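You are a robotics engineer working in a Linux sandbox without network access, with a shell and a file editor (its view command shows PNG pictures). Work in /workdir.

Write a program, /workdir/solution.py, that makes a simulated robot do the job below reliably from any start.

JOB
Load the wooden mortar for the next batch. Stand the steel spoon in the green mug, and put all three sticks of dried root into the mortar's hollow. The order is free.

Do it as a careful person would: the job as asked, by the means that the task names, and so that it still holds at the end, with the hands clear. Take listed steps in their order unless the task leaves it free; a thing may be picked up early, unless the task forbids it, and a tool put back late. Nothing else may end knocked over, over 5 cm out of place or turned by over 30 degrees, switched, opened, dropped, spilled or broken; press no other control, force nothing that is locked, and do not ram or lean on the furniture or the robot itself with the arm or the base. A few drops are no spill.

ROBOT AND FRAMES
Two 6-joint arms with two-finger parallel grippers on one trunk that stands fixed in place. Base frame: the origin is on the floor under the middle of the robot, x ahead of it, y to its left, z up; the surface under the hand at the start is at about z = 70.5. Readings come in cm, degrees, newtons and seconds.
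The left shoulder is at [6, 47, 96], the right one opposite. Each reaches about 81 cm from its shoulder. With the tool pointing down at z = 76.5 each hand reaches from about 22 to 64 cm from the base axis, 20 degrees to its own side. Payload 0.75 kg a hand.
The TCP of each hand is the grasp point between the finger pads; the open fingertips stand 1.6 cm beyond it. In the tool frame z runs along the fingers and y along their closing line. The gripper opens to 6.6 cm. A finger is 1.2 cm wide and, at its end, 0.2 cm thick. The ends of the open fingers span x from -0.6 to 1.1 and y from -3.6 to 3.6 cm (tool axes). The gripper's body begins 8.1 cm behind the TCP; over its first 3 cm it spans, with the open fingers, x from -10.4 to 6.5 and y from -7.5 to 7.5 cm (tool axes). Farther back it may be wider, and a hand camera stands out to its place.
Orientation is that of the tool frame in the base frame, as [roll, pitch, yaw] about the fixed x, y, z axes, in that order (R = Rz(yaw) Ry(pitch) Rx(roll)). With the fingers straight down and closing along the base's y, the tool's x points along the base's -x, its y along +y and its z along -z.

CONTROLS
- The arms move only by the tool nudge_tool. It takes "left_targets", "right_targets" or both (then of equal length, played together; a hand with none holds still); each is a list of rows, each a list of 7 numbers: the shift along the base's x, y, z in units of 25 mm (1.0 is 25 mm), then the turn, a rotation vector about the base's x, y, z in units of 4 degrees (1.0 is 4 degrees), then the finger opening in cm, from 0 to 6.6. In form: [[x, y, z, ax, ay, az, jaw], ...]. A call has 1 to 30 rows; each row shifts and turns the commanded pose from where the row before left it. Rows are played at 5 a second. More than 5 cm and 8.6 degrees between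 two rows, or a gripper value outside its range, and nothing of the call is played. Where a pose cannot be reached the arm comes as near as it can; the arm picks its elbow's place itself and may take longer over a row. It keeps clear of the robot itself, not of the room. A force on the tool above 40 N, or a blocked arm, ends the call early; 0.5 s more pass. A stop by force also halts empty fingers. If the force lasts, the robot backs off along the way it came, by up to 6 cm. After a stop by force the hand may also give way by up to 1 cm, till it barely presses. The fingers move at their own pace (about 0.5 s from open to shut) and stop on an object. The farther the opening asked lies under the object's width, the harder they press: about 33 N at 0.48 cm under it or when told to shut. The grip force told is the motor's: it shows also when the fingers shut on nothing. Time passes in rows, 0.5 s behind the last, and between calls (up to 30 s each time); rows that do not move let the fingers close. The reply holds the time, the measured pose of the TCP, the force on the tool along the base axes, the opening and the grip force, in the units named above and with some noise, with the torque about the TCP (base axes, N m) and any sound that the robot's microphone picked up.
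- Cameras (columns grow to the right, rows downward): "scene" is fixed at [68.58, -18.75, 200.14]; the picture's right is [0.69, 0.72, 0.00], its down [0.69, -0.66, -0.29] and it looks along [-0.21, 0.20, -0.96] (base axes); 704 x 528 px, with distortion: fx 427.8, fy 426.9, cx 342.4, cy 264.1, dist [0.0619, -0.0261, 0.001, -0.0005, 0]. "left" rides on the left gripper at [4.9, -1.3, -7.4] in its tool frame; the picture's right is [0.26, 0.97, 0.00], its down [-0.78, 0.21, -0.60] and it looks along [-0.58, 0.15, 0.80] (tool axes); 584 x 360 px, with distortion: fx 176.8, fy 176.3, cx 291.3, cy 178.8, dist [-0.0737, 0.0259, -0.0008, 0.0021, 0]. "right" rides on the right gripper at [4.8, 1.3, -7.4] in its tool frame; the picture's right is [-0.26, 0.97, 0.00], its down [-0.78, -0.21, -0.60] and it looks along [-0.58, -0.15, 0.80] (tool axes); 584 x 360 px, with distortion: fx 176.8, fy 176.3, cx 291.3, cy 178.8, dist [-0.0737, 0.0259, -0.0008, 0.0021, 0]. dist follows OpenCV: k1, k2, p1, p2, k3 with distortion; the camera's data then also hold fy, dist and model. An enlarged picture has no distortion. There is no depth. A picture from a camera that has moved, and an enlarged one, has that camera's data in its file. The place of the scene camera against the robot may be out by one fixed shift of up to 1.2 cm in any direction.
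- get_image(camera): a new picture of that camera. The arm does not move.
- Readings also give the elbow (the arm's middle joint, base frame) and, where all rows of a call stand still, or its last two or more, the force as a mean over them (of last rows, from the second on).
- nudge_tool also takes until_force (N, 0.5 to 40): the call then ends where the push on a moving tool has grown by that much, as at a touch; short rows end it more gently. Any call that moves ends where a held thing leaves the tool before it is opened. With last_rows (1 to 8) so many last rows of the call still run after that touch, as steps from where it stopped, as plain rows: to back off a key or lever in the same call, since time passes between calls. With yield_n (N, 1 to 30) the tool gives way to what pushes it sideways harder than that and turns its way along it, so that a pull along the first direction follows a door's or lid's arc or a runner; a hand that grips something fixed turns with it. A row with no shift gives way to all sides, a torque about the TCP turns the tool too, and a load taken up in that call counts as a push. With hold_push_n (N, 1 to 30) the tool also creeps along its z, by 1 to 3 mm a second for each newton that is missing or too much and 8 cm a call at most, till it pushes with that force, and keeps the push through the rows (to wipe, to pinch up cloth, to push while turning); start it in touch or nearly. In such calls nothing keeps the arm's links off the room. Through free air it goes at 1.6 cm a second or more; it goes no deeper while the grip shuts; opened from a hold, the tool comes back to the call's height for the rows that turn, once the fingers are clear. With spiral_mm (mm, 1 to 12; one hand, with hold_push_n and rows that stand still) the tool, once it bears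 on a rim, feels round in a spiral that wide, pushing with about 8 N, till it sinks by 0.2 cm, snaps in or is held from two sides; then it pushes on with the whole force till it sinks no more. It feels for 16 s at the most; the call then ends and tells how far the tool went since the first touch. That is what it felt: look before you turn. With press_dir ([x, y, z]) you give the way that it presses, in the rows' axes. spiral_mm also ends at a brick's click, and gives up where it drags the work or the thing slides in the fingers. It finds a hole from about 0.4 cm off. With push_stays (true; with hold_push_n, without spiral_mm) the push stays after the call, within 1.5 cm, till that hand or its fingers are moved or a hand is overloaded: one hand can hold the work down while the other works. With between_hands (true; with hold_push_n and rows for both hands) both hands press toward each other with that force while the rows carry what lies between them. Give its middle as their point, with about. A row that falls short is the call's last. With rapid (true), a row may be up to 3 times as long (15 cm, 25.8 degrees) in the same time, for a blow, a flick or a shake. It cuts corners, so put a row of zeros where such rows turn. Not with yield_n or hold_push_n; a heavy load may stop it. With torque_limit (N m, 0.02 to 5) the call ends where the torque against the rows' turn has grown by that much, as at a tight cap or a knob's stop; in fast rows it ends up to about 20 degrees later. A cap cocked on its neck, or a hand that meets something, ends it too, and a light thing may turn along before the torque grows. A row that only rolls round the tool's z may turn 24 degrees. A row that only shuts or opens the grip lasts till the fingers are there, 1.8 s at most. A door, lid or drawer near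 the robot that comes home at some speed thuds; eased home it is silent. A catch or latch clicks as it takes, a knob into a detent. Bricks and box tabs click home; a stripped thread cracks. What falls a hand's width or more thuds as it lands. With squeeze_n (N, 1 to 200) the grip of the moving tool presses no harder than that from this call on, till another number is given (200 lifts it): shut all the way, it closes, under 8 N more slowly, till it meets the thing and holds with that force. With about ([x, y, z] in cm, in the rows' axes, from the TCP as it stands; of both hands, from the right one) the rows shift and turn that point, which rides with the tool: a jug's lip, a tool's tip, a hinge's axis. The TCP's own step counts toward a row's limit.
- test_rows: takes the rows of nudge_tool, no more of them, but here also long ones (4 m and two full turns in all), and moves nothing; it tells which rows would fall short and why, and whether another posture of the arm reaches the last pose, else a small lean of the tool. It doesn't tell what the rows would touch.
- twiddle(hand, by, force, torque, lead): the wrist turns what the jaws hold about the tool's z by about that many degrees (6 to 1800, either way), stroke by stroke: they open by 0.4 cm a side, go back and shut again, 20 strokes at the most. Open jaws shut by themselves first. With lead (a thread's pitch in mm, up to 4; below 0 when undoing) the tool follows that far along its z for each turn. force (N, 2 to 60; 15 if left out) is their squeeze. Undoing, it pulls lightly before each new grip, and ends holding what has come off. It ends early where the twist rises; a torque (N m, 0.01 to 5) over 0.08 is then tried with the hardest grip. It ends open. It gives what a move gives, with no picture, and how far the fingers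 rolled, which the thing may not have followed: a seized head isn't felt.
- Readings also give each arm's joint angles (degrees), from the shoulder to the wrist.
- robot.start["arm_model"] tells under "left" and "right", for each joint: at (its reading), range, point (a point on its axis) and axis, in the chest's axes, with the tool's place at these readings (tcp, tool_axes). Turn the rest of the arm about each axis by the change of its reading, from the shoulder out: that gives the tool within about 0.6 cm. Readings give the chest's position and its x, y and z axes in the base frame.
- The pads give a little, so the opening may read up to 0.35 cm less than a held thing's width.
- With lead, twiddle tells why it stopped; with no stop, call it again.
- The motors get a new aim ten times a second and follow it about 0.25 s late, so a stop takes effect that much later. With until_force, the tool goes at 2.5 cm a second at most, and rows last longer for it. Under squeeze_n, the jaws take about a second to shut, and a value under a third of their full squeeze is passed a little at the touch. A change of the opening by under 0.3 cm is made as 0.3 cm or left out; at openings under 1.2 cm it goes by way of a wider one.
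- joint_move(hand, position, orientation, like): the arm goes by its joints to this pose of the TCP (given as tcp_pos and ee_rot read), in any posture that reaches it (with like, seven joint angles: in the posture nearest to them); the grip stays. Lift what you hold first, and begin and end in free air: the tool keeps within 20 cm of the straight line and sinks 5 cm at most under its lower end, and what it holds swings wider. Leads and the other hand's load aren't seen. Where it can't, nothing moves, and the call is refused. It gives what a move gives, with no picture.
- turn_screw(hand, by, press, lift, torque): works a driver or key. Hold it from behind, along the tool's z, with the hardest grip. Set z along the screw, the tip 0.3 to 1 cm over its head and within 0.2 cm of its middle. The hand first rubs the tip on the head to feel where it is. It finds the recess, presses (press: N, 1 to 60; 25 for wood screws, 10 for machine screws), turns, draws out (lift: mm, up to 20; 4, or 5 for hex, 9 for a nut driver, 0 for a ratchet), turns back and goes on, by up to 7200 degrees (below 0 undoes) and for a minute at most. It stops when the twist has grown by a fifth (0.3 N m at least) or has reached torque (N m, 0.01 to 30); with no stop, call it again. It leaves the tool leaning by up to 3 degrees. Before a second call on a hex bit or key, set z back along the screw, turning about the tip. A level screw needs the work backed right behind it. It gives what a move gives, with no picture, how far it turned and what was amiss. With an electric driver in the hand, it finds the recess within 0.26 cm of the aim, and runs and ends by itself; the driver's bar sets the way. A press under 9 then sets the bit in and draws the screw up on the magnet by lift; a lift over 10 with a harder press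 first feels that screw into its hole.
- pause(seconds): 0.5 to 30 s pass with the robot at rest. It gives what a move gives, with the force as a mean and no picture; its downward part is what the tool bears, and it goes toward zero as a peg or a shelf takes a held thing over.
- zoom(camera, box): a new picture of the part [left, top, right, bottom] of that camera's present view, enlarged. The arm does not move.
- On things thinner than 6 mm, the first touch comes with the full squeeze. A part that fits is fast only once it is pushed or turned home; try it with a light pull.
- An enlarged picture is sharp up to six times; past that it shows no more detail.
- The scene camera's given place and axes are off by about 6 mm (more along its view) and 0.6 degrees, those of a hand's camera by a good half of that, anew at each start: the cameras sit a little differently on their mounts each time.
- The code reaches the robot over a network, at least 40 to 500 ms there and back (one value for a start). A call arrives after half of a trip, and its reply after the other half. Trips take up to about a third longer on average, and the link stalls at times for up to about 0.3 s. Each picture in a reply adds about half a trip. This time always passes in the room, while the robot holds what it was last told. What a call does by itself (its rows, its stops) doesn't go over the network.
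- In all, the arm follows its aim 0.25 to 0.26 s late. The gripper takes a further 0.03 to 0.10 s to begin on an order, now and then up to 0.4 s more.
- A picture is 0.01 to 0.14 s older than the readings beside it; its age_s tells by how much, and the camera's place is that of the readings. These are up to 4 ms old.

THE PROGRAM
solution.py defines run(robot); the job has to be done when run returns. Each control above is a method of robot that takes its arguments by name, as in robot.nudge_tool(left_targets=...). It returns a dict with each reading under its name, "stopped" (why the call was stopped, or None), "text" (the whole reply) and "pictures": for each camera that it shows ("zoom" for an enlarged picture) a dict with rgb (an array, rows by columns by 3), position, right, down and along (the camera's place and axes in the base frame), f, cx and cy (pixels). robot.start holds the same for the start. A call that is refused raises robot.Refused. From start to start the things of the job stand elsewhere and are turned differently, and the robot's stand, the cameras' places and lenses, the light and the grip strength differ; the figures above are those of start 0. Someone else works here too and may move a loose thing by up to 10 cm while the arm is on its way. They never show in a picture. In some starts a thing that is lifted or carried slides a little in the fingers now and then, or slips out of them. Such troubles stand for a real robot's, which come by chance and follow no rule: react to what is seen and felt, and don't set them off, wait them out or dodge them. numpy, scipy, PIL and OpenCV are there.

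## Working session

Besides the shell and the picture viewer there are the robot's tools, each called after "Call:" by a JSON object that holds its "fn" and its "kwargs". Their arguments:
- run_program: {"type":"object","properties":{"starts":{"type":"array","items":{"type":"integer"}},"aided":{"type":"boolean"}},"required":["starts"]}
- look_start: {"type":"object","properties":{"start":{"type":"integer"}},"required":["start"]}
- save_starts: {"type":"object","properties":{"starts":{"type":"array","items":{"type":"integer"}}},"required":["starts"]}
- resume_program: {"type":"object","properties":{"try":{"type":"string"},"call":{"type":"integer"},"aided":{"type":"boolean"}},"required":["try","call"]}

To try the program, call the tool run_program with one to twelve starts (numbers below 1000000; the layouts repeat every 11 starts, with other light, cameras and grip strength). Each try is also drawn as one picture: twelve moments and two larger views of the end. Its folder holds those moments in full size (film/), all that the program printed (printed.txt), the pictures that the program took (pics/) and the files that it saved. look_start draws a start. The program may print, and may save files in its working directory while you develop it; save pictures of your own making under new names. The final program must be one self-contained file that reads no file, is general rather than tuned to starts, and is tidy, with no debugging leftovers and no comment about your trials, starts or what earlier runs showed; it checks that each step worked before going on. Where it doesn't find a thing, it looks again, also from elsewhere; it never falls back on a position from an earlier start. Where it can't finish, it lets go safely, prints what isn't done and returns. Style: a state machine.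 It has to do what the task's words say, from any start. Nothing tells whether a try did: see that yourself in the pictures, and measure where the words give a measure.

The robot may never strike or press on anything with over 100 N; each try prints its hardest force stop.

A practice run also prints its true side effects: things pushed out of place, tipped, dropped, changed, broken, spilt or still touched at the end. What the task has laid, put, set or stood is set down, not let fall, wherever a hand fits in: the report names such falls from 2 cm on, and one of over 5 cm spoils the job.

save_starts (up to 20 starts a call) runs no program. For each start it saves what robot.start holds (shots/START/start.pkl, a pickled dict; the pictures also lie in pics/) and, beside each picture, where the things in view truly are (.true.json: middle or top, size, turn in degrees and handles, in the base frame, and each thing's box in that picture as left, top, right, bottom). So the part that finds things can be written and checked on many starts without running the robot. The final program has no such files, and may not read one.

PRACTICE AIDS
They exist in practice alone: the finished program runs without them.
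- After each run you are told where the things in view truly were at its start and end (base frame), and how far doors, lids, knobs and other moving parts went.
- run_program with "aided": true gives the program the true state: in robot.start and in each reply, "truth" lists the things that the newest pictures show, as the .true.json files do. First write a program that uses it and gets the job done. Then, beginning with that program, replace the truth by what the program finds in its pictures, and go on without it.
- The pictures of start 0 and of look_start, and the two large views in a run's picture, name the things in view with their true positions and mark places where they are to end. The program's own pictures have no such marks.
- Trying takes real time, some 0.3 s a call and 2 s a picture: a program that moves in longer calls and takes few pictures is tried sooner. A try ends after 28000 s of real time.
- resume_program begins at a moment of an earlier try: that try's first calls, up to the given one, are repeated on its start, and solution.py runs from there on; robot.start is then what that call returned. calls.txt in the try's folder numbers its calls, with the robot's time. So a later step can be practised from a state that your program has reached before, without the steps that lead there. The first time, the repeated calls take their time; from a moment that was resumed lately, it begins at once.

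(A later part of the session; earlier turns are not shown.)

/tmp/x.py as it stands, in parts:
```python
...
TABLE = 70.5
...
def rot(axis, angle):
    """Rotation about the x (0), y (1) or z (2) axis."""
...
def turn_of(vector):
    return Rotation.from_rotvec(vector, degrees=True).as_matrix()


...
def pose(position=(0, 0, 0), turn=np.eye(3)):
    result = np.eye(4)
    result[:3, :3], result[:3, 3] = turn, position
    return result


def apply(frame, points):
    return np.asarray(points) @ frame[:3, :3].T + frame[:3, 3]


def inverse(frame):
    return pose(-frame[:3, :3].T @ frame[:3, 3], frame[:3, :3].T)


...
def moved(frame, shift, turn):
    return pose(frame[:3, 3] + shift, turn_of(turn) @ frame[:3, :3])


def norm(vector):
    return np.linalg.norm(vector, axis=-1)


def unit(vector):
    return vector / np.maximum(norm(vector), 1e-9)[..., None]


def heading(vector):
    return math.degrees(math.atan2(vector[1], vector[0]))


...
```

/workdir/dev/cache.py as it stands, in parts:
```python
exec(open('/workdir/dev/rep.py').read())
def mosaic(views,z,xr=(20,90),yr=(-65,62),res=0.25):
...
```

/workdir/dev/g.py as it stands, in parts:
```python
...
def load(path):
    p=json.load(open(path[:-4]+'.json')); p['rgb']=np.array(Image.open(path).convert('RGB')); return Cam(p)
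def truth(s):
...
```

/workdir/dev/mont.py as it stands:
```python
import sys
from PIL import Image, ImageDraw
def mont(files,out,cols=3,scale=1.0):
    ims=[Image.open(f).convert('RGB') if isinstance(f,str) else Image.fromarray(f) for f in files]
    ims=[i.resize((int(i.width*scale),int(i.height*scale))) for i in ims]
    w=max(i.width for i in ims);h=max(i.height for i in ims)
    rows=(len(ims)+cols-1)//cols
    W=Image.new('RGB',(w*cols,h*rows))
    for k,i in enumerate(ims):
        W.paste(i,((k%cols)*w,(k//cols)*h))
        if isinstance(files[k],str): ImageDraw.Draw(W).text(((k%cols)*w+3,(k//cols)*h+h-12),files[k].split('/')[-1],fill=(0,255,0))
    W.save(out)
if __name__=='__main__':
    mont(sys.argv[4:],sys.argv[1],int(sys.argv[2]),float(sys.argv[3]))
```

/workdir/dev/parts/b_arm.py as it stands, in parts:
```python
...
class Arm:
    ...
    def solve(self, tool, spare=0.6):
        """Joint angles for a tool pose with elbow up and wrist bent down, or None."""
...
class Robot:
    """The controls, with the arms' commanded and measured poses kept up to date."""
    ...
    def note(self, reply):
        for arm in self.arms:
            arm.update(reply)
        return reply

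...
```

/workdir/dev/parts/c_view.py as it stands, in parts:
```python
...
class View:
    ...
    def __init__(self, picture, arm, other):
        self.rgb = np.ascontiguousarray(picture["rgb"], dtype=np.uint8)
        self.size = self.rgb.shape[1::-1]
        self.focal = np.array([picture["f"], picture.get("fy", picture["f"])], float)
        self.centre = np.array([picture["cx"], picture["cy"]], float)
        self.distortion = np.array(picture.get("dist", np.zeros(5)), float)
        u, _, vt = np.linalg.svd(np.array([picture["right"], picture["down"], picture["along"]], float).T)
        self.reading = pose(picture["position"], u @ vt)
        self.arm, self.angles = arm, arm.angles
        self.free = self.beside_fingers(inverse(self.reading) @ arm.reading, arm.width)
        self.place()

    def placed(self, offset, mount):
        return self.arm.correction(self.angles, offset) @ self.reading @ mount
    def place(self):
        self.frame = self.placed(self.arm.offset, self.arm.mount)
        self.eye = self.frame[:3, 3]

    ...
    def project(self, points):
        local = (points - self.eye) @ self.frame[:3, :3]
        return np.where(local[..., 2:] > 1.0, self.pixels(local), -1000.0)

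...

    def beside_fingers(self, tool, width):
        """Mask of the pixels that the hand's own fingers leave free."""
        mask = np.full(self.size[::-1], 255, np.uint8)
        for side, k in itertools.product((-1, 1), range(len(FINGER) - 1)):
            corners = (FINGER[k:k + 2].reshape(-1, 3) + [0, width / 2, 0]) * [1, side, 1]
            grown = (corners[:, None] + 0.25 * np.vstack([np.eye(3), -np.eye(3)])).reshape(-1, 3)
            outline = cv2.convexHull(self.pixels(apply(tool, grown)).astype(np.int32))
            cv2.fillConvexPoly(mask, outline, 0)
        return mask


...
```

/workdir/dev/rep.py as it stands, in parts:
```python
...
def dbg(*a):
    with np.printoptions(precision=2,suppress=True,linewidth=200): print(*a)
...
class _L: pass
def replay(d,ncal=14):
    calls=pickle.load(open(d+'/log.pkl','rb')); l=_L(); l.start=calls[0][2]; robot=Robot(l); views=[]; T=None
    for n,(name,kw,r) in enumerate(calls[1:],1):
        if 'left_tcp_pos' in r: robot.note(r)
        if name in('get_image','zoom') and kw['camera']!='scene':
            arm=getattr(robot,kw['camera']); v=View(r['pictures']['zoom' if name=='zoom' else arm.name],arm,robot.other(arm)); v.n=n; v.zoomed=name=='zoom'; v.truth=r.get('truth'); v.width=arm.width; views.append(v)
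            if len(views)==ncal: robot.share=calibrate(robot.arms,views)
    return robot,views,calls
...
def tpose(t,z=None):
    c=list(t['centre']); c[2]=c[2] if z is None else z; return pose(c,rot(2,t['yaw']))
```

View /workdir/v/m1.png

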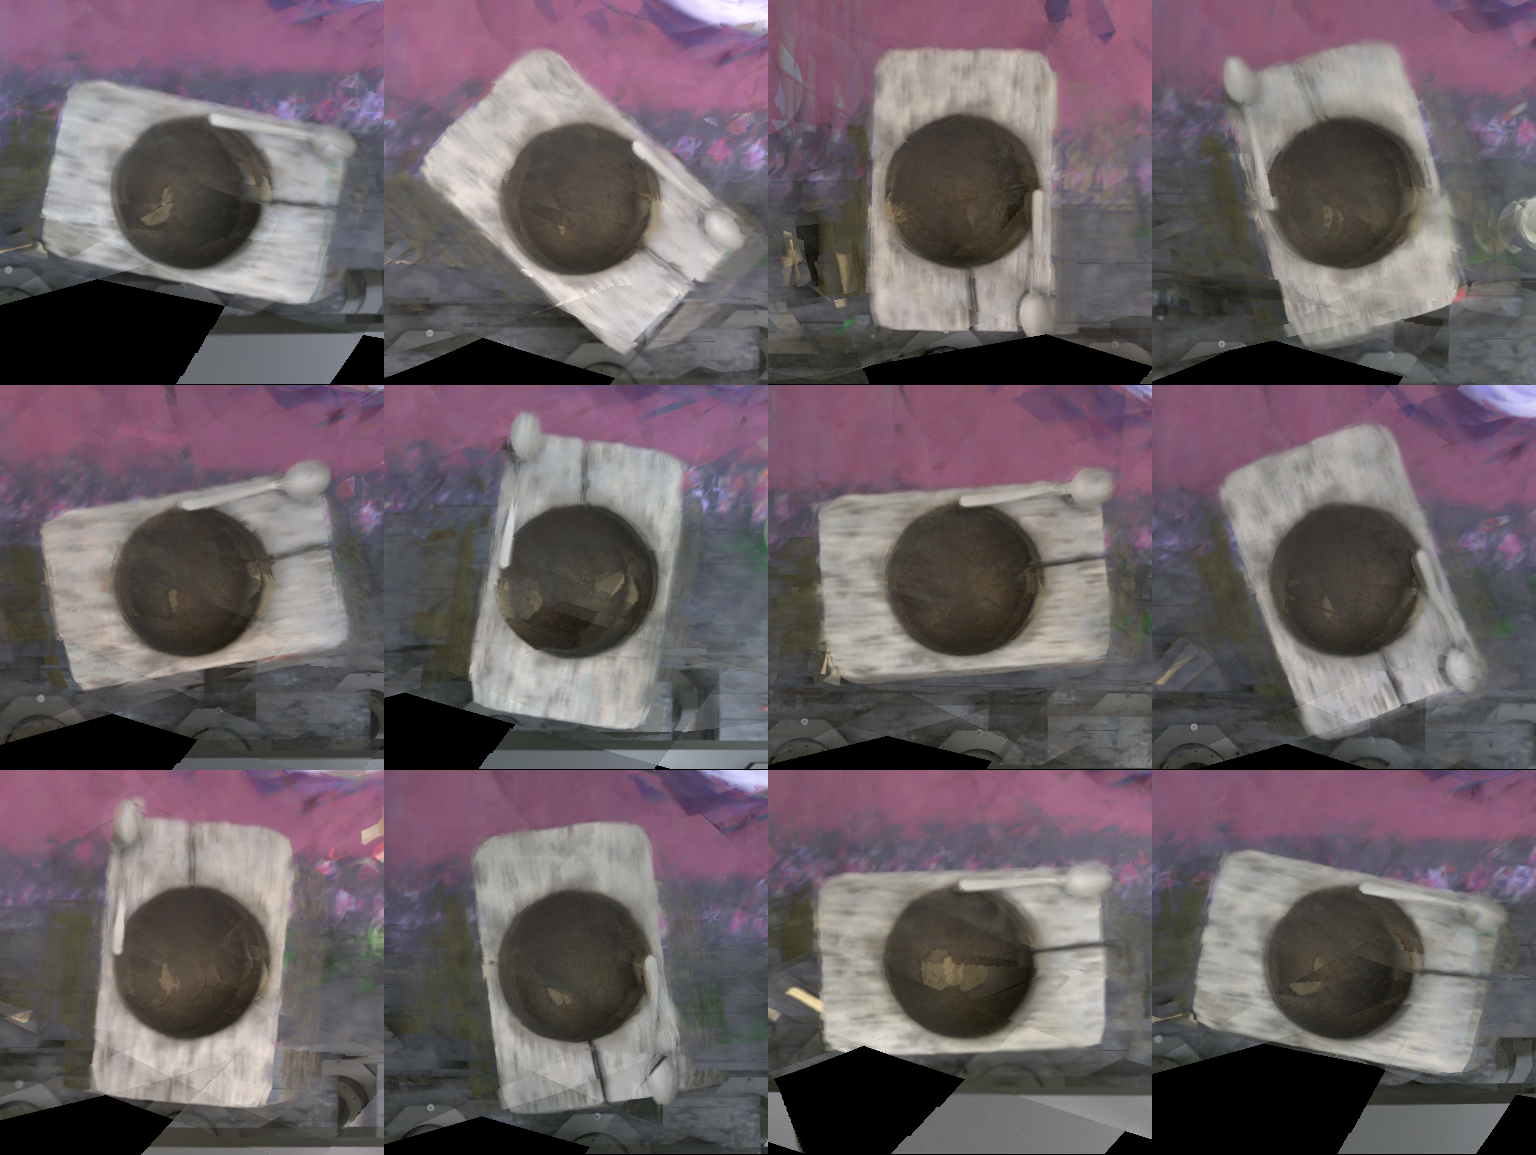

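View /workdir/v/m2.png

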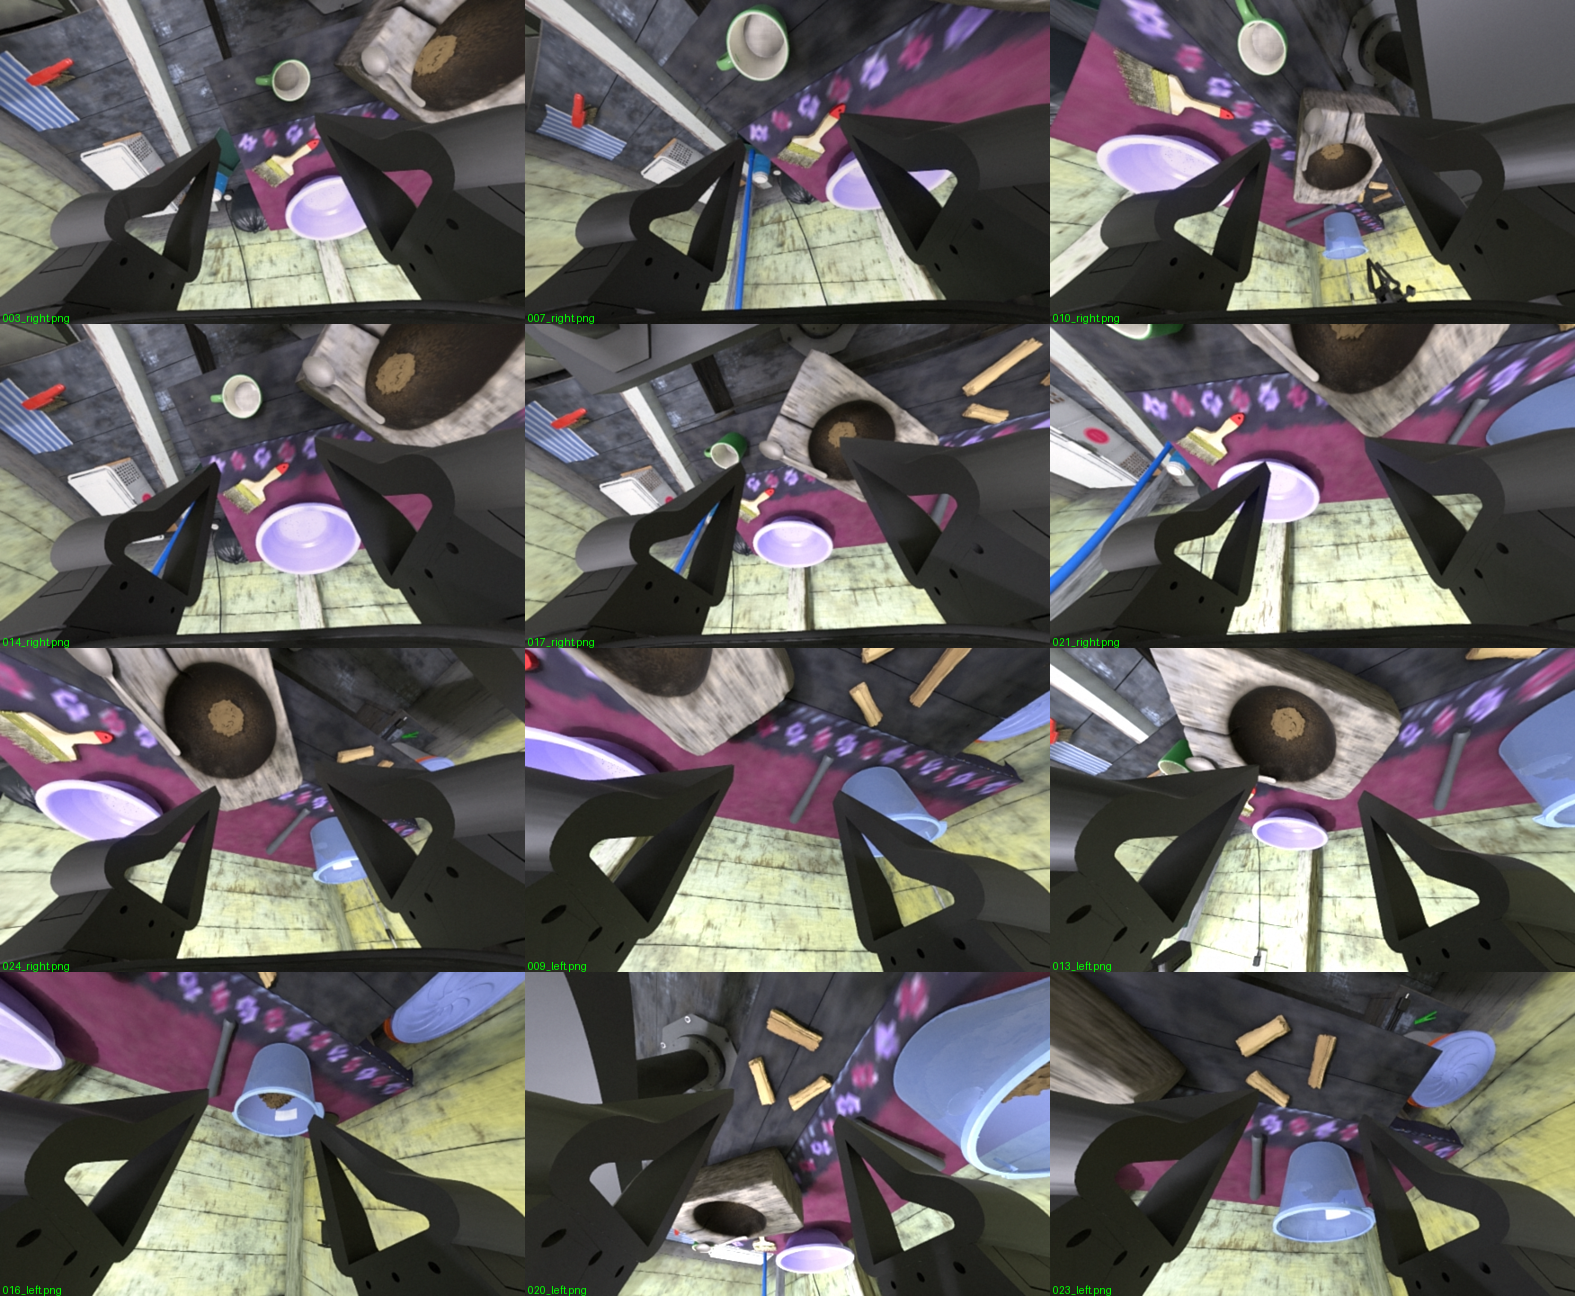

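```bash
cd /workdir && cat > dev/parts/d_find.py <<'E'


# ------------------------------------------------------------------------------------ shapes

MORTAR_HALF = np.array([18.0, 11.6])
MORTAR_TOP = 83.0
HOLLOW = 9.6
MUG_RADIUS, MUG_TOP, MUG_FLOOR, MUG_HANDLE = 3.9, 80.0, 71.5, 7.7
STICK_HALF = np.array([4.9, 1.5, 1.15])
TUBS = {"pail": (10.6, 90.0), "basin": (16.5, 82.0)}  # radius and height of the rim
# The spoon from the end of its handle to the tip of its bowl: station, half width, height.
SPOON = np.array([[-9.45, 0.0, -0.48], [-9.3, 0.35, -0.5], [-8.5, 0.65, -0.58], [-7.0, 0.63, -0.57],
                  [-5.0, 0.57, -0.38], [-3.0, 0.46, -0.12], [-1.0, 0.36, 0.17], [1.0, 0.27, 0.47],
                  [2.3, 0.3, 0.58], [3.3, 0.47, 0.28], [3.7, 1.04, 0.2], [4.5, 1.65, 0.08], [5.5, 1.97, -0.03],
                  [6.5, 2.0, -0.06], [7.5, 1.77, -0.02], [8.5, 1.32, 0.02], [9.1, 0.85, 0.05], [9.45, 0.0, 0.06]])
SPOON_RISE = 0.9


class Outline:
    """Evenly spaced points along closed lines, with the lines' direction at each."""

    def __init__(self, loops, spacing):
        points, along = [], []
        for loop in loops:
            loop = np.vstack([loop, loop[0]])
            run = np.concatenate([[0.0], np.cumsum(norm(np.diff(loop, axis=0)))])
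            at = np.linspace(0, run[-1], round(run[-1] / spacing) + 1)
            ends = np.column_stack([np.interp(at, run, values) for values in loop.T])
            points.append((ends[1:] + ends[:-1]) / 2)
            along.append(unit(np.diff(ends, axis=0)))
        self.points, self.along = np.vstack(points), np.vstack(along)


def circle(radius, count=72):
    angles = np.linspace(0, 2 * np.pi, count, endpoint=False)
    return np.column_stack([radius * np.cos(angles), radius * np.sin(angles), np.zeros(count)])


def rectangle(half):
    return np.array([[1, 1, 0], [-1, 1, 0], [-1, -1, 0], [1, -1, 0]]) * [half[0], half[1], 0.0]


HOLLOW_OUTLINE = Outline([circle(HOLLOW)], 0.8)
BLOCK_OUTLINE = Outline([rectangle(MORTAR_HALF - [0.3, 0.5])], 1.0)
MUG_OUTLINE = Outline([circle(MUG_RADIUS - 0.1)], 0.5)
SPOON_OUTLINE = Outline([np.vstack([SPOON, SPOON[-2:0:-1] * [1, -1, 1]])], 0.4)


# ------------------------------------------------------------------------------------ finding

def edges(rgb, valid, blur=0.8):
    """Edges as complex numbers: twice the angle of the edge's normal, and a strength that levels off at 1."""
    smooth = cv2.GaussianBlur(np.sqrt(rgb.astype(np.float32)), (0, 0), blur)
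    slope = cv2.Sobel(smooth, -1, 1, 0, scale=0.125) + 1j * cv2.Sobel(smooth, -1, 0, 1, scale=0.125)
    doubled = (slope * slope).mean(axis=2)
    return doubled / (np.abs(doubled) + 0.04) * cv2.erode(valid.astype(np.uint8), np.ones((5, 5), np.uint8))


def warmth(rgb):
    """How tan a colour is: high for the roots, low for wood, steel, cloth and table."""
    red, green, blue = np.moveaxis(rgb.astype(np.float32), -1, 0)
    return np.minimum(red, 1.25 * green) - np.maximum(blue, 1.5 * green - red)


def greenness(rgb):
    red, green, blue = np.moveaxis(rgb.astype(np.float32), -1, 0)
    return (green - np.maximum(red, blue)) / (green + 25.0)


def sample(image, pixels, how=cv2.INTER_LINEAR):
    flat = pixels.reshape(-1, pixels.shape[-2], 2).astype(np.float32)
    return cv2.remap(image, flat, None, how).reshape(pixels.shape[:-1] + image.shape[2:])


def behind_mortar(mortar, eye, points):
    """Which of the points the mortar's block hides from the eye."""
    local = inverse(mortar)
    start, ray = apply(local, eye), (points - eye) @ local[:3, :3].T + 1e-6
    low, high = np.append(-MORTAR_HALF, TABLE - MORTAR_TOP), np.append(MORTAR_HALF, -0.3)
    first, second = (low - start) / ray, (high - start) / ray
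    enter, leave = np.minimum(first, second).max(-1), np.maximum(first, second).min(-1)
    return (enter < leave) & (enter < 1) & (leave > 0)


class Plane:
    """A level grid onto which pictures are drawn; columns run along x, rows along y."""

    def __init__(self, low, high, height, step):
        self.step, self.height = step, height
        x, y = np.meshgrid(np.arange(low[0], high[0], step), np.arange(low[1], high[1], step))
        self.points = np.stack([x, y, np.full_like(x, height)], -1)

    @classmethod
    def around(cls, centre, radius, height, step):
        return cls(centre[:2] - radius, centre[:2] + radius, height, step)

    def fused(self, views, feature, mortar=None):
        """Mean of a feature over the pictures, and how much of a view of each cell they give."""
        total, seen = 0.0, 0.0
        for view in views:
            pixels = view.project(self.points)
            ray = view.eye - self.points
            steep = ray[..., 2] / norm(ray)
            valid = sample(view.free, pixels, cv2.INTER_NEAREST) > 0
            if mortar is not None:
                valid &= ~behind_mortar(mortar, view.eye, self.points)
            weight = valid * np.clip(2.5 * steep - 0.75, 0.0, 1.0)
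            total = total + feature(sample(view.rgb, pixels), valid) * weight
            seen = seen + weight
        return total / np.maximum(seen, 0.3), seen

    def peaks(self, scores, yaws, count, apart):
        """Best poses in a stack of score maps, one map for each yaw."""
        best, which, found = scores.max(axis=0), scores.argmax(axis=0), []
        for _ in range(count):
            cell = np.unravel_index(best.argmax(), best.shape)
            found.append((float(best[cell]), pose(self.points[cell], rot(2, yaws[which[cell]]))))
            best[norm(self.points - self.points[cell]) < apart] = -1e3
        return found

    def outline_scores(self, field, outline, yaws):
        """How well the edges follow an outline, for each place and yaw."""
        half = math.ceil(norm(outline.points).max() / self.step) + 1
        parts = [cv2.GaussianBlur(part.astype(np.float32), (0, 0), 1.0) for part in (field.real, field.imag)]
        scores = []
        for yaw in yaws:
            points, along = outline.points @ rot(2, yaw).T, outline.along @ rot(2, yaw).T
            cells = np.round(points[:, :2] / self.step).astype(int) + half
            kernel = np.zeros((2 * half + 1,) * 2, np.complex64)
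            np.add.at(kernel, (cells[:, 1], cells[:, 0]), -(along[:, 0] + 1j * along[:, 1])**2 / len(points))
            scores.append(sum(cv2.filter2D(part, -1, np.ascontiguousarray(weights), borderType=cv2.BORDER_CONSTANT)
                              for part, weights in zip(parts, (kernel.real, kernel.imag))))
        return np.array(scores)


def edge_support(outline, frames, views, blur):
    """For each pose, the mean strength of the edges that lie along the outline in the pictures."""
    points = np.einsum("mij,nj->mni", frames[:, :3, :3], outline.points) + frames[:, None, :3, 3]
    along = outline.along @ frames[0, :3, :3].T
    total, seen = 0.0, 0.0
    for view in views:
        pixels = view.project(points)
        visible = sample(view.free, pixels[:1], cv2.INTER_NEAREST)[0] > 0
        if visible.mean() > 0.2:
            dx, dy = unit(view.project(points[0] + 0.05 * along) - pixels[0]).T
            wanted = np.column_stack([dy * dy - dx * dx, -2 * dx * dy]) * visible[:, None]
            total = total + (sample(view.edges(blur), pixels) * wanted).sum(axis=(1, 2))
            seen += visible.sum()
    return total / max(seen, len(outline.points)) + np.zeros(len(frames))


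def refine(score, frame, spread, rounds=10, count=90):
    """The pose near frame with the best score; spread gives the shifts and turns to try, in its own axes."""
    random = np.random.default_rng(0)
    free = np.flatnonzero(spread)
    scale = np.array(spread, float)[free]
    mean, cover = np.zeros(len(free)), np.eye(len(free))
    for done in np.linspace(0, 1, rounds):
        tries = np.vstack([mean, random.multivariate_normal(mean, cover, count)])
        steps = np.zeros((len(tries), 6))
        steps[:, free] = tries * scale
        frames = np.tile(np.eye(4), (len(tries), 1, 1))
        frames[:, :3, :3], frames[:, :3, 3] = turn_of(steps[:, 3:]), steps[:, :3]
        frames = frame @ frames
        scores = score(frames, 2.0 if done < 0.35 else 0.7)
        elite = tries[np.argsort(-scores + 0.002 * (tries**2).sum(1))[:count // 6]]
        mean, cover = elite.mean(axis=0), 0.3 * cover + 0.8 * np.atleast_2d(np.cov(elite.T))
    return float(scores[0]), frames[0]


def fit_outline(outline, frame, views, spread):
    return refine(lambda frames, blur: edge_support(outline, frames, views, blur), frame, spread)
E
python3 - <<'E'
import re
p='/workdir/dev/parts/c_view.py'; s=open(p).read()
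s=s.replace("""        self.free = self.beside_fingers(inverse(self.reading) @ arm.reading, arm.width)
        self.place()
""","""        self.free = self.beside_fingers(inverse(self.reading) @ arm.reading, arm.width)
        self.edge_maps = {}
        self.place()
""").replace("""    def beside_fingers(self""","""    def edges(self, blur):
        if blur not in self.edge_maps:
            found = edges(self.rgb, self.free)
            self.edge_maps[blur] = cv2.GaussianBlur(np.dstack([found.real, found.imag]).astype(np.float32), (0, 0), blur)
        return self.edge_maps[blur]

    def beside_fingers(self""")
open(p,'w').write(s)
p='/workdir/dev/rep.py'; s=open(p).read()
s+='''
def fast(s):
    robot,views,calls=replay(f'/workdir/runs/006_start{s}',ncal=0)
    for a,(o,m) in zip(robot.arms,pickle.load(open('/workdir/dev/cal.pkl','rb'))[s]): a.offset,a.mount=o,m
    for v in views: v.place()
    return robot,views
def yawof(F): return heading(F[:3,0])
def wrap(a,p=360): return (a+p/2)%p-p/2
'''
open(p,'w').write(s)
E
cat > /tmp/a.py <<'E'
exec(open('/workdir/dev/rep.py').read())
LOW,HIGH=(18,-72),(72,62)
for s in range(22,34):
    r,vs=fast(s); T=truth(s); t=time.time()
    P=Plane(LOW,HIGH,MORTAR_TOP-0.2,0.25); f,seen=P.fused(vs,edges)
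    pk=P.peaks(P.outline_scores(f,HOLLOW_OUTLINE,[0]),[0],2,6)
    sc,F=fit_outline(HOLLOW_OUTLINE,pk[0][1],vs,[.3,.3,.3,0,0,0])
    Q=Plane.around(F[:3,3],24,MORTAR_TOP-0.2,0.25); f,_=Q.fused(vs,edges); yaws=np.arange(0,180,3.)
    b=Q.peaks(Q.outline_scores(f,BLOCK_OUTLINE,yaws)-10*(norm(Q.points-F[:3,3])>1.5),yaws,1,5)[0]
    sb,B=fit_outline(BLOCK_OUTLINE,b[1],vs,[.3,.3,0,0,0,2])
    m=T['mortar']
    dbg(s,'hollow',round(pk[0][0],2),round(pk[1][0],2),round(sc,2),F[:3,3]-[*m['centre'][:2],0],'block',round(b[0],2),round(sb,2),apply(inverse(tpose(m)),B[:3,3])[:2]-apply(inverse(tpose(m)),F[:3,3])[:2],round(wrap(yawof(B)-m['yaw'],180),1),round(time.time()-t,1))
    t=time.time()
    P=Plane(LOW,HIGH,MUG_TOP,0.2); f,seen=P.fused(vs,edges)
    pk=P.peaks(P.outline_scores(f,MUG_OUTLINE,[0]),[0],2,6)
    sc,F=fit_outline(MUG_OUTLINE,pk[0][1],vs,[.3,.3,.3,0,0,0])
    dbg('    mug',round(pk[0][0],2),round(pk[1][0],2),round(sc,2),F[:3,3]-apply(tpose(T['mug'],0),[-1.8,0,0]),round(time.time()-t,1))
E
python3 /tmp/a.py
```

```text
22 hollow 0.79 0.23 192.97 [ 0.05  0.08 82.6 ] block 0.61 146.2 [0.18 0.37] -0.2 0.8
    mug 0.83 0.33 195.64 [ 0.37  0.05 80.3 ] 0.3
23 hollow 0.75 0.19 188.47 [-0.52 -0.58 82.46] block 0.59 145.31 [-0.07 -0.33] -0.7 0.8
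    mug 0.83 0.24 190.32 [-0.84 -0.42 80.02] 0.3
24 hollow 0.73 0.22 191.26 [ 0.42 -0.09 82.67] block 0.54 150.48 [-0.09  0.39] 0.9 0.8
    mug 0.81 0.3 200.83 [ 0.44 -0.19 79.9 ] 0.4
25 hollow 0.74 0.2 205.93 [ 0.46 -0.31 82.31] block 0.53 129.58 [0.01 0.38] -1.0 0.8
    mug 0.77 0.27 206.49 [ 0.45 -0.14 79.82] 0.3
26 hollow 0.73 0.18 184.77 [-0.08 -0.06 82.19] block 0.55 144.92 [ 0.03 -0.17] 0.3 0.8
    mug 0.82 0.25 200.42 [-0.02  0.02 79.81] 0.3
27 hollow 0.78 0.23 193.58 [-0.06 -0.35 82.53] block 0.56 129.7 [-0.19 -0.32] -0.0 0.8
    mug 0.82 0.23 197.59 [-0.27 -0.27 79.91] 0.3
28 hollow 0.72 0.19 181.65 [ 0.01 -0.56 82.74] block 0.56 134.73 [-0.02 -0.24] -1.4 0.8
    mug 0.82 0.22 197.91 [-0.18 -0.5  79.99] 0.3
29 hollow 0.76 0.19 198.51 [ 0.06 -0.39 82.52] block 0.56 147.48 [ 0.   -0.22] -0.8 0.7
    mug 0.81 0.27 196.75 [-0.41 -0.29 79.87] 0.3
30 hollow 0.81 0.2 208.85 [ 0.26 -0.03 82.63] block 0.54 138.48 [-0.02 -0.05] -0.2 0.7
    mug 0.81 0.27 205.14 [ 0.21 -0.07 79.82] 0.3
31 hollow 0.76 0.21 194.43 [-0.18  0.07 82.63] block 0.55 153.64 [ 0.06 -0.13] 0.3 0.7
    mug 0.78 0.25 202.25 [ 0.1   0.51 80.24] 0.3
32 hollow 0.79 0.25 200.05 [ 0.35 -0.05 82.51] block 0.53 151.22 [0.08 0.15] -0.1 0.7
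    mug 0.82 0.31 212.29 [ 0.07  0.08 80.08] 0.3
33 hollow 0.77 0.24 180.3 [ 0.16  0.04 82.58] block 0.53 133.94 [ 0.09 -0.05] -1.3 0.7
    mug 0.84 0.3 195.47 [ 0.37  0.11 80.45] 0.3
```

```bash
cd /workdir && sed -i 's/np.full(self.size\[::-1\], 255, np.uint8)/np.ones(self.size[::-1], np.uint8)/' dev/parts/c_view.py && cat > /tmp/a.py <<'E'
exec(open('/workdir/dev/rep.py').read())
LOW,HIGH=(18,-72),(72,62)
def mortar_of(vs):
    P=Plane(LOW,HIGH,MORTAR_TOP-0.4,0.25); f,seen=P.fused(vs,edges)
    pk=P.peaks(P.outline_scores(f,HOLLOW_OUTLINE,[0]),[0],2,6)
    sc,F=fit_outline(HOLLOW_OUTLINE,pk[0][1],vs,[.3,.3,.3,0,0,0])
    Q=Plane.around(F[:3,3],24,MORTAR_TOP-0.4,0.25); f,_=Q.fused(vs,edges); yaws=np.arange(0,180,3.)
    b=Q.peaks(Q.outline_scores(f,BLOCK_OUTLINE,yaws)-10*(norm(Q.points-F[:3,3])>1.5),yaws,1,5)[0]
    sb,B=fit_outline(BLOCK_OUTLINE,b[1],vs,[.3,.3,0,0,0,2])
    return pose([*F[:2,3],MORTAR_TOP],B[:3,:3])
if __name__=='__main__':
  for s in range(22,34):
    r,vs=fast(s); T=truth(s); t=time.time(); M=mortar_of(vs)
    Q=Plane.around(M[:3,3],30,83.8,0.2); f,_=Q.fused(vs,edges); yaws=np.arange(0,360,3.)
    pk=Q.peaks(Q.outline_scores(f,SPOON_OUTLINE,yaws),yaws,5,2.5)
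    out=[]
    for sc,F in pk:
        s2,G=fit_outline(SPOON_OUTLINE,F,vs,[.4,.3,.3,10,2,2]); d=apply(inverse(tpose(T['spoon'])),G[:3,3]); out.append(f"{sc:.2f}/{s2:.2f}"+(f"*{d.round(1)} {Rotation.from_matrix(rot(2,-T['spoon']['yaw'])@G[:3,:3]).as_euler('xyz',degrees=True).round(0)}" if norm(d)<2 else ''))
    print(s,*out,round(time.time()-t,1))
    for name,(rad,h) in TUBS.items():
        O=Outline([circle(rad)],1.0); P=Plane((35,-80),(105,80),h,0.5); f,_=P.fused(vs,edges); pk=P.peaks(P.outline_scores(f,O,[0]),[0],2,8)
        s2,G=fit_outline(O,pk[0][1],vs,[1,1,1,0,0,0]); dbg('      ',name,round(pk[0][0],2),round(pk[1][0],2),round(s2,2),G[:3,3])
E
python3 /tmp/a.py; cp /tmp/a.py dev/f0.py
```

```text
22 0.54/0.63*[ 0.1  0.2 -0. ] [ 8. -0.  0.] 0.44/0.41 0.44/0.46 0.44/0.32 0.43/0.40 1.8
       pail 0.66 0.32 0.74 [63.14 40.58 90.42]
       basin 0.75 0.26 0.77 [ 80.13 -38.21  80.5 ]
23 0.54/0.66*[ 0.8 -0.2  0. ] [-0. -2. -2.] 0.42/0.52 0.41/0.51 0.40/0.41 0.40/0.47 1.7
       pail 0.7 0.32 0.76 [68.64 44.77 90.16]
       basin 0.7 0.26 0.71 [ 83.58 -34.27  80.48]
24 0.46/0.73*[-0.4  0.1  0.2] [12. -1. -0.] 0.38/0.57 0.37/0.49 0.35/0.53 0.35/0.42 1.8
       pail 0.7 0.35 0.77 [63.97 45.04 90.27]
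       basin 0.75 0.32 0.8 [ 80.26 -33.78  80.42]
25 0.51/0.67*[ 0.7 -0.3 -0.2] [13. -2. -1.] 0.39/0.47 0.39/0.42 0.38/0.50 0.37/0.42 1.8
       pail 0.69 0.31 0.75 [74.14 40.25 89.78]
       basin 0.71 0.28 0.81 [ 89.47 -38.73  80.41]
26 0.60/0.66*[ 0.1 -0.2  0. ] [ 6. -1.  0.] 0.45/0.44 0.43/0.35 0.43/0.34 0.41/0.45 1.8
       pail 0.63 0.32 0.71 [67.9  45.5  90.22]
       basin 0.75 0.27 0.75 [ 84.28 -33.34  80.74]
27 0.54/0.74*[-0.  -0.3  0.2] [14. -2. -1.] 0.46/0.47 0.45/0.41 0.44/0.52 0.44/0.40 1.8
       pail 0.66 0.29 0.75 [68.37 35.09 90.27]
       basin 0.71 0.28 0.8 [ 84.17 -43.57  80.38]
28 0.59/0.68*[ 0.7 -0.1  0.4] [11. -1. -1.] 0.49/0.39 0.48/0.43 0.46/0.44 0.46/0.45 1.9
       pail 0.65 0.29 0.75 [68.81 34.59 90.44]
       basin 0.76 0.25 0.78 [ 84.24 -44.16  80.83]
29 0.53/0.67*[0.1 0.4 0. ] [ 8. -1. -1.] 0.39/0.48 0.38/0.54 0.37/0.47 0.36/0.56*[-1.3  0.3 -0.2] [ 2.  1. -4.] 1.9
       pail 0.66 0.29 0.75 [68.54 39.64 90.47]
       basin 0.76 0.27 0.75 [ 84.41 -39.22  80.57]
30 0.50/0.70*[0.5 0.  0.3] [12. -2. -0.] 0.42/0.47 0.42/0.30 0.40/0.51 0.39/0.43 1.9
       pail 0.66 0.32 0.74 [68.71 45.12 90.34]
       basin 0.73 0.31 0.72 [ 84.38 -33.48  80.49]
31 0.50/0.61*[-0.2  0.3 -0. ] [12. -2. -5.] 0.39/0.45 0.39/0.31 0.38/0.34 0.37/0.43 1.9
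       pail 0.67 0.3 0.74 [68.16 40.83 89.76]
       basin 0.73 0.22 0.83 [ 84.45 -37.66  80.35]
32 0.58/0.66*[0.2 0.1 0.2] [11. -2. -0.] 0.50/0.48 0.50/0.44 0.48/0.36 0.45/0.51 1.8
       pail 0.7 0.32 0.75 [63.85 45.04 90.36]
       basin 0.75 0.31 0.71 [ 79.72 -33.94  80.88]
33 0.55/0.62*[-0.   0.1  0.2] [10. -0. -0.] 0.44/0.46 0.42/0.36 0.41/0.43 0.40/0.33 2.0
       pail 0.66 0.32 0.72 [63.04 40.52 90.47]
       basin 0.77 0.25 0.79 [ 80.06 -38.11  80.74]
```

```bash
cd /workdir && cat > /tmp/a.py <<'E'
exec(open('/workdir/dev/f0.py').read().split("if __name__")[0])
def bar_scores(P,field,yaws):
    half=math.ceil(7/P.step); x,y=np.meshgrid(*[np.arange(-half,half+1)*P.step]*2); out=[]
    for yaw in yaws:
        local=np.abs(np.stack([x,y],-1)@rot(2,yaw)[:2,:2]); gap=(local-STICK_HALF[:2]).max(-1)
        inner=np.clip(0.5-gap/0.4,0,1); ring=np.clip(0.5+(gap-0.2)/0.4,0,1)*np.clip(0.5-(gap-1.2)/0.4,0,1)
        out.append(cv2.filter2D(field.astype(np.float32),-1,(inner/inner.sum()-ring/ring.sum()).astype(np.float32)))
    return np.array(out)
ims=[]
for s in range(22,34):
    r,vs=fast(s); T=truth(s); M=mortar_of(vs); t=time.time()
    P=Plane(LOW,HIGH,TABLE+1.5,0.2); f,seen=P.fused(vs,lambda rgb,valid:np.clip((warmth(rgb)-15)/35,0,1),M); yaws=np.arange(0,180,5.)
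    ims.append((f[::-1,::-1].T[::-1,::-1][::-1,::-1]*255).astype(np.uint8))
    pk=P.peaks(bar_scores(P,f,yaws),yaws,5,3.5); out=[]
    for sc,F in pk:
        t_=min(T['sticks'],key=lambda t:norm(F[:2,3]-t['centre'][:2])); d=apply(inverse(tpose(t_)),F[:3,3])
        out.append(f"{sc:.2f}"+(f"*{d[:2].round(1)}{wrap(yawof(F)-t_['yaw'],180):.0f}" if norm(d)<2 else f"@{F[:2,3].round(0)}"))
    print(s,*out,round(time.time()-t,1))
mont(ims,'v/m1.png',3,0.75)
E
python3 /tmp/a.py
```

```text
22 0.78*[ 0.1 -0.1]2 0.76*[-0.  -0.2]0 0.72*[-0.  -0.2]0 0.61@[ 62. -54.] 0.53@[ 58. -47.] 0.7
23 0.85*[-0.5  0.1]-1 0.85*[-0.1  0.3]-1 0.76*[-0.4  0.3]1 0.56@[ 66. -50.] 0.54@[ 62. -42.] 0.7
24 0.84*[-0.2 -0.4]-1 0.80*[-0.5  0.2]0 0.77*[-0.6  0. ]-2 0.63@[ 58. -42.] 0.48@[ 66. -49.] 0.7
25 0.86*[-0.3 -0.2]0 0.84*[0.  0.5]1 0.80*[0.4 0.2]0 0.56@[ 68. -47.] 0.48@[ 69. -53.] 0.7
26 0.86*[0.  0.5]1 0.85*[-0.  -0.4]0 0.77*[-0.7  0. ]1 0.54@[ 67. -49.] 0.51@[ 63. -42.] 0.7
27 0.82*[-0.1  0.1]0 0.82*[-0.5  0.5]1 0.81*[-0.  -0.4]-2 0.65@[ 66. -60.] 0.49@[ 62. -52.] 0.6
28 0.82*[-0.4 -0.6]2 0.78*[ 0.3 -0.4]0 0.71*[0.2 0.2]0 0.62@[ 62. -53.] 0.48@[ 61. -49.] 0.6
29 0.81*[-0.6  0.2]-2 0.81*[-0.5 -0.1]-2 0.79*[-0.6  0.1]-1 0.55@[ 62. -47.] 0.53@[ 66. -55.] 0.6
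30 0.89*[-0.   0.4]0 0.88*[-0.1 -0.4]1 0.86*[-0.1  0.3]0 0.64@[ 63. -42.] 0.51@[42. 37.] 0.6
31 0.79*[-0.  -0.7]0 0.77*[ 0.  -0.9]1 0.76*[-0.7  0.2]-1 0.57@[ 67. -53.] 0.48@[ 63. -46.] 0.7
32 0.85*[0.3 0.2]0 0.85*[ 0.1 -0.6]-3 0.82*[ 0.6 -0.3]4 0.65@[ 58. -42.] 0.50@[43. 30.] 0.7
33 0.79*[ 0.1 -0.1]2 0.79*[-0.  -0.2]0 0.75*[ 0.1 -0.1]0 0.58@[ 58. -47.] 0.52@[ 62. -54.] 0.7
```

View /workdir/v/m1.png

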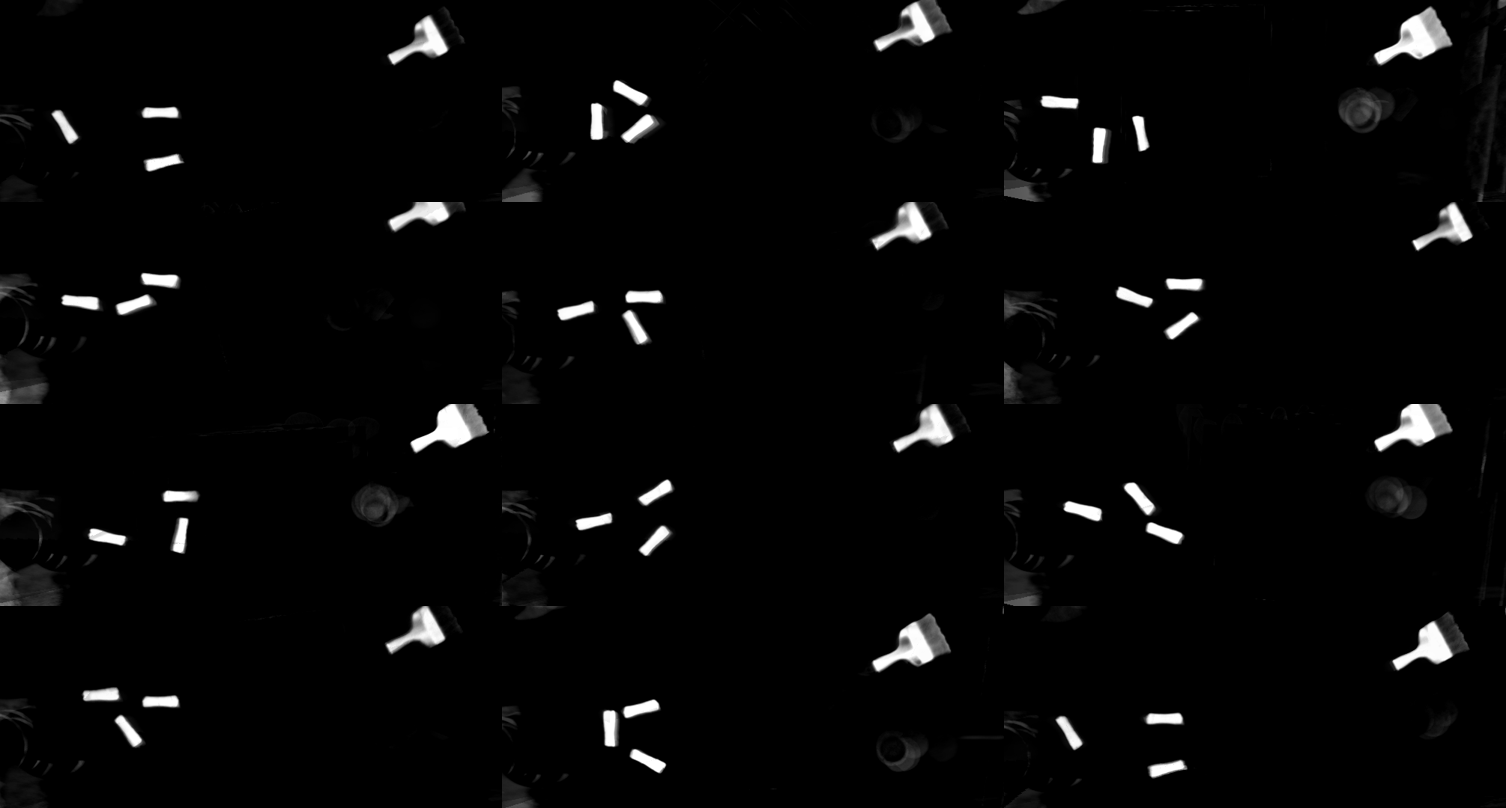

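```bash
cd /workdir && cat > /tmp/a.py <<'E'
exec(open('/workdir/dev/rep.py').read())
def cmds(d,name='right'):
    calls=pickle.load(open(d+'/log.pkl','rb')); l=_L(); l.start=calls[0][2]; robot=Robot(l); a=getattr(robot,name); aim=a.reading; out=[]
    a.low-=7; a.high+=7
    for n,(nm,kw,r) in enumerate(calls[1:],1):
        if nm!='nudge_tool': continue
        if r['stopped']: break
        before=a.solve(a.reading,0.0); robot.note(r)
        if name+'_targets' not in kw: continue
        for row in kw[name+'_targets']: aim=moved(aim,np.array(row[:3])*2.5,np.array(row[3:6])*4)
        q=a.solve(a.reading,0.0); c=a.solve(aim,0.0)
        if q is None or c is None or before is None: continue
        out.append((n,q-before,c-q,q,a.angles-q))
    return out
for s in (22,25,30):
    for n,dq,e,q,x in cmds(f'runs/006_start{s}'): dbg(s,n,'dq',dq.round(1),'lag',e,'q',q.round(0)[1:3])
E
python3 /tmp/a.py
```

```text
22 1 dq [-39.3 -15.2  12.2   0.3   2.5 -38.7] lag [ 0.12 -1.3   0.89 -0.66 -0.02 -0.16] q [-7. 94.]
22 4 dq [ 18.1   4.5  16.8 -11.8 -32.1  41.6] lag [ 0.1   0.95  0.08 -0.17 -0.06  0.42] q [ -3. 111.]
22 7 dq [ -4.5 -11.8  -3.   20.7  19.2 -98.9] lag [ 0.6  -1.52  0.55 -1.01 -1.06  0.49] q [-15. 108.]
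22 10 dq [  0.9  25.6 -34.4  -8.7  19.9  71.4] lag [ 0.37  0.53 -0.36 -0.5   0.25  0.45] q [11. 74.]
22 13 dq [35.2 -7.3  3.7 -1.4 -1.1 35.4] lag [-0.07 -1.33  0.6   0.04 -0.29 -0.14] q [ 4. 78.]
22 16 dq [-12.2  21.3 -20.3  -6.6 -15.  -22.2] lag [ 0.    0.12 -0.18 -0.4  -0.23 -0.26] q [25. 57.]
22 19 dq [ 17.6   1.9  -2.8   4.1   3.2 -13.1] lag [ 0.53  0.05 -0.06 -0.48  0.2   0.15] q [27. 54.]
22 22 dq [-13.4 -34.7  64.4   7.1 -17.9  31.7] lag [-0.08 -0.16  0.3   0.32 -0.71  0.38] q [ -8. 119.]
22 23 dq [  0.   11.6   7.5   0.8 -17.4  -0.4] lag [-0.01  1.7  -0.3   0.22 -0.33 -0.09] q [  4. 126.]
22 24 dq [-0.  -0.9 -1.2 -0.2  0.4 -0.1] lag [ 0.09 -0.33 -0.75 -0.01 -0.09  0.4 ] q [  3. 125.]
22 25 dq [ 0.1  0.7  1.5 -0.3 -0.1  0.7] lag [ 0.07  1.55  0.06  0.37 -0.71 -0.22] q [  4. 127.]
22 26 dq [-0.2 -0.8 -0.9  0.8 -0.4 -0.8] lag [-0.23 -0.27 -0.98  0.29 -0.43 -0.43] q [  3. 126.]
22 27 dq [ 0.3  0.6  0.9 -0.6  0.3  0.3] lag [ 0.07  1.72 -0.15  0.2   0.06 -0.12] q [  3. 127.]
25 1 dq [-60.1 -29.9  39.9   1.  -10.3 -59.8] lag [ 0.62 -1.19  1.47 -1.16 -1.31  0.61] q [-7. 94.]
25 4 dq [ 18.6   4.8  17.5 -12.1 -33.   42.8] lag [ 0.6   1.36  0.15 -1.12 -0.39  1.07] q [ -3. 111.]
25 7 dq [ -4.1 -12.   -2.9  19.7  19.6 -99.3] lag [ 0.89 -1.26  0.56 -1.02 -1.84  0.8 ] q [-15. 108.]
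25 10 dq [  0.2  25.5 -34.4  -7.4  19.4  71.4] lag [ 0.79  0.87 -0.65 -1.03 -0.12  0.73] q [11. 74.]
25 13 dq [35.3 -7.2  3.3 -2.2 -0.8 35. ] lag [ 0.42 -0.62  0.25 -0.36 -0.39  0.22] q [ 4. 77.]
25 16 dq [-12.   21.6 -20.   -6.3 -15.1 -22.4] lag [ 0.41  0.6  -0.8  -0.97 -0.08  0.56] q [25. 57.]
25 19 dq [ 17.9   1.7  -3.1   4.    3.8 -12. ] lag [ 0.55  0.76 -0.81 -0.95  0.08  0.28] q [27. 54.]
25 22 dq [ -6.8 -13.7  39.1   4.2 -13.8  33.5] lag [ 0.18 -0.6  -0.11 -0.28 -0.29  0.84] q [13. 93.]
25 23 dq [  0.7   7.5   7.2   0.1 -13.8   0.4] lag [ 0.1   1.74 -0.97  0.07  0.35 -0.11] q [ 21. 101.]
25 24 dq [-0.9  0.1 -1.3  0.6  0.6 -0.9] lag [-0.08  1.65 -1.9  -0.2   0.73  0.11] q [21. 99.]
25 25 dq [ 0.4  0.   0.6 -0.3  0.1  0.1] lag [ 0.37  0.39 -0.56 -0.44  0.05  0.61] q [ 21. 100.]
25 26 dq [ 0.  -0.5  0.1  0.1 -0.4  0.4] lag [-0.05 -0.32 -1.23 -0.23  0.27  0.32] q [ 20. 100.]
25 27 dq [-0.3  0.2 -0.1 -0.2  0.3 -0.4] lag [-0.02  1.71 -1.78 -0.28  0.79 -0.  ] q [ 21. 100.]
30 1 dq [-52.  -29.6  26.3   1.1   3.3 -51.9] lag [ 0.28 -1.76  2.1  -0.87 -1.26  0.25] q [-7. 93.]
30 4 dq [ 18.5   3.6  18.5 -13.1 -33.7  42.7] lag [ 0.18  1.38  0.47 -0.43 -0.77  0.91] q [ -3. 112.]
30 7 dq [ -4.7 -11.   -3.4  21.3  19.8 -99.5] lag [ 0.74 -1.76  1.19 -0.99 -2.13  0.53] q [-14. 108.]
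30 10 dq [  0.8  24.8 -34.4  -8.3  19.4  71.3] lag [ 0.57  0.57  0.33 -0.83 -0.52  0.62] q [11. 74.]
30 13 dq [35.1 -6.3  3.3 -1.8 -0.8 35. ] lag [ 0.23 -1.75  1.53 -0.22 -0.86  0.33] q [ 4. 77.]
30 16 dq [-12.   19.9 -18.5  -6.5 -15.7 -21.7] lag [ 0.07  0.39 -0.2  -0.76 -0.39  0.14] q [24. 59.]
30 19 dq [ 17.6   3.   -4.7   3.9   4.4 -12.9] lag [ 0.41  0.14  0.44 -0.66 -0.4   0.15] q [27. 54.]
30 22 dq [  0.4 -21.7  50.6   1.3 -18.   36. ] lag [ 0.12 -0.94  0.56  0.15 -0.62  0.16] q [  5. 105.]
30 23 dq [ -0.6   7.9   7.4   0.7 -14.8  -0.6] lag [-0.16  1.81 -0.3   0.22 -0.32 -0.41] q [ 13. 112.]
30 24 dq [ 0.2  0.6 -1.5  0.3  0.4 -0.8] lag [ 0.35  1.56 -1.01 -0.09 -0.02  0.22] q [ 14. 110.]
30 25 dq [ 0.   0.1  1.4 -0.2 -0.7  0.6] lag [ 0.37 -0.03 -0.32 -0.38 -0.02  0.63] q [ 14. 112.]
30 26 dq [ 0.2 -0.9 -1.5 -0.4  0.9  0.4] lag [ 0.22 -0.53 -0.94 -0.09  0.04  0.2 ] q [ 13. 110.]
30 27 dq [-0.2  0.6  1.7  0.6 -0.8 -0.7] lag [-0.07  1.92 -0.47 -0.09 -0.03  0.08] q [ 14. 112.]
```

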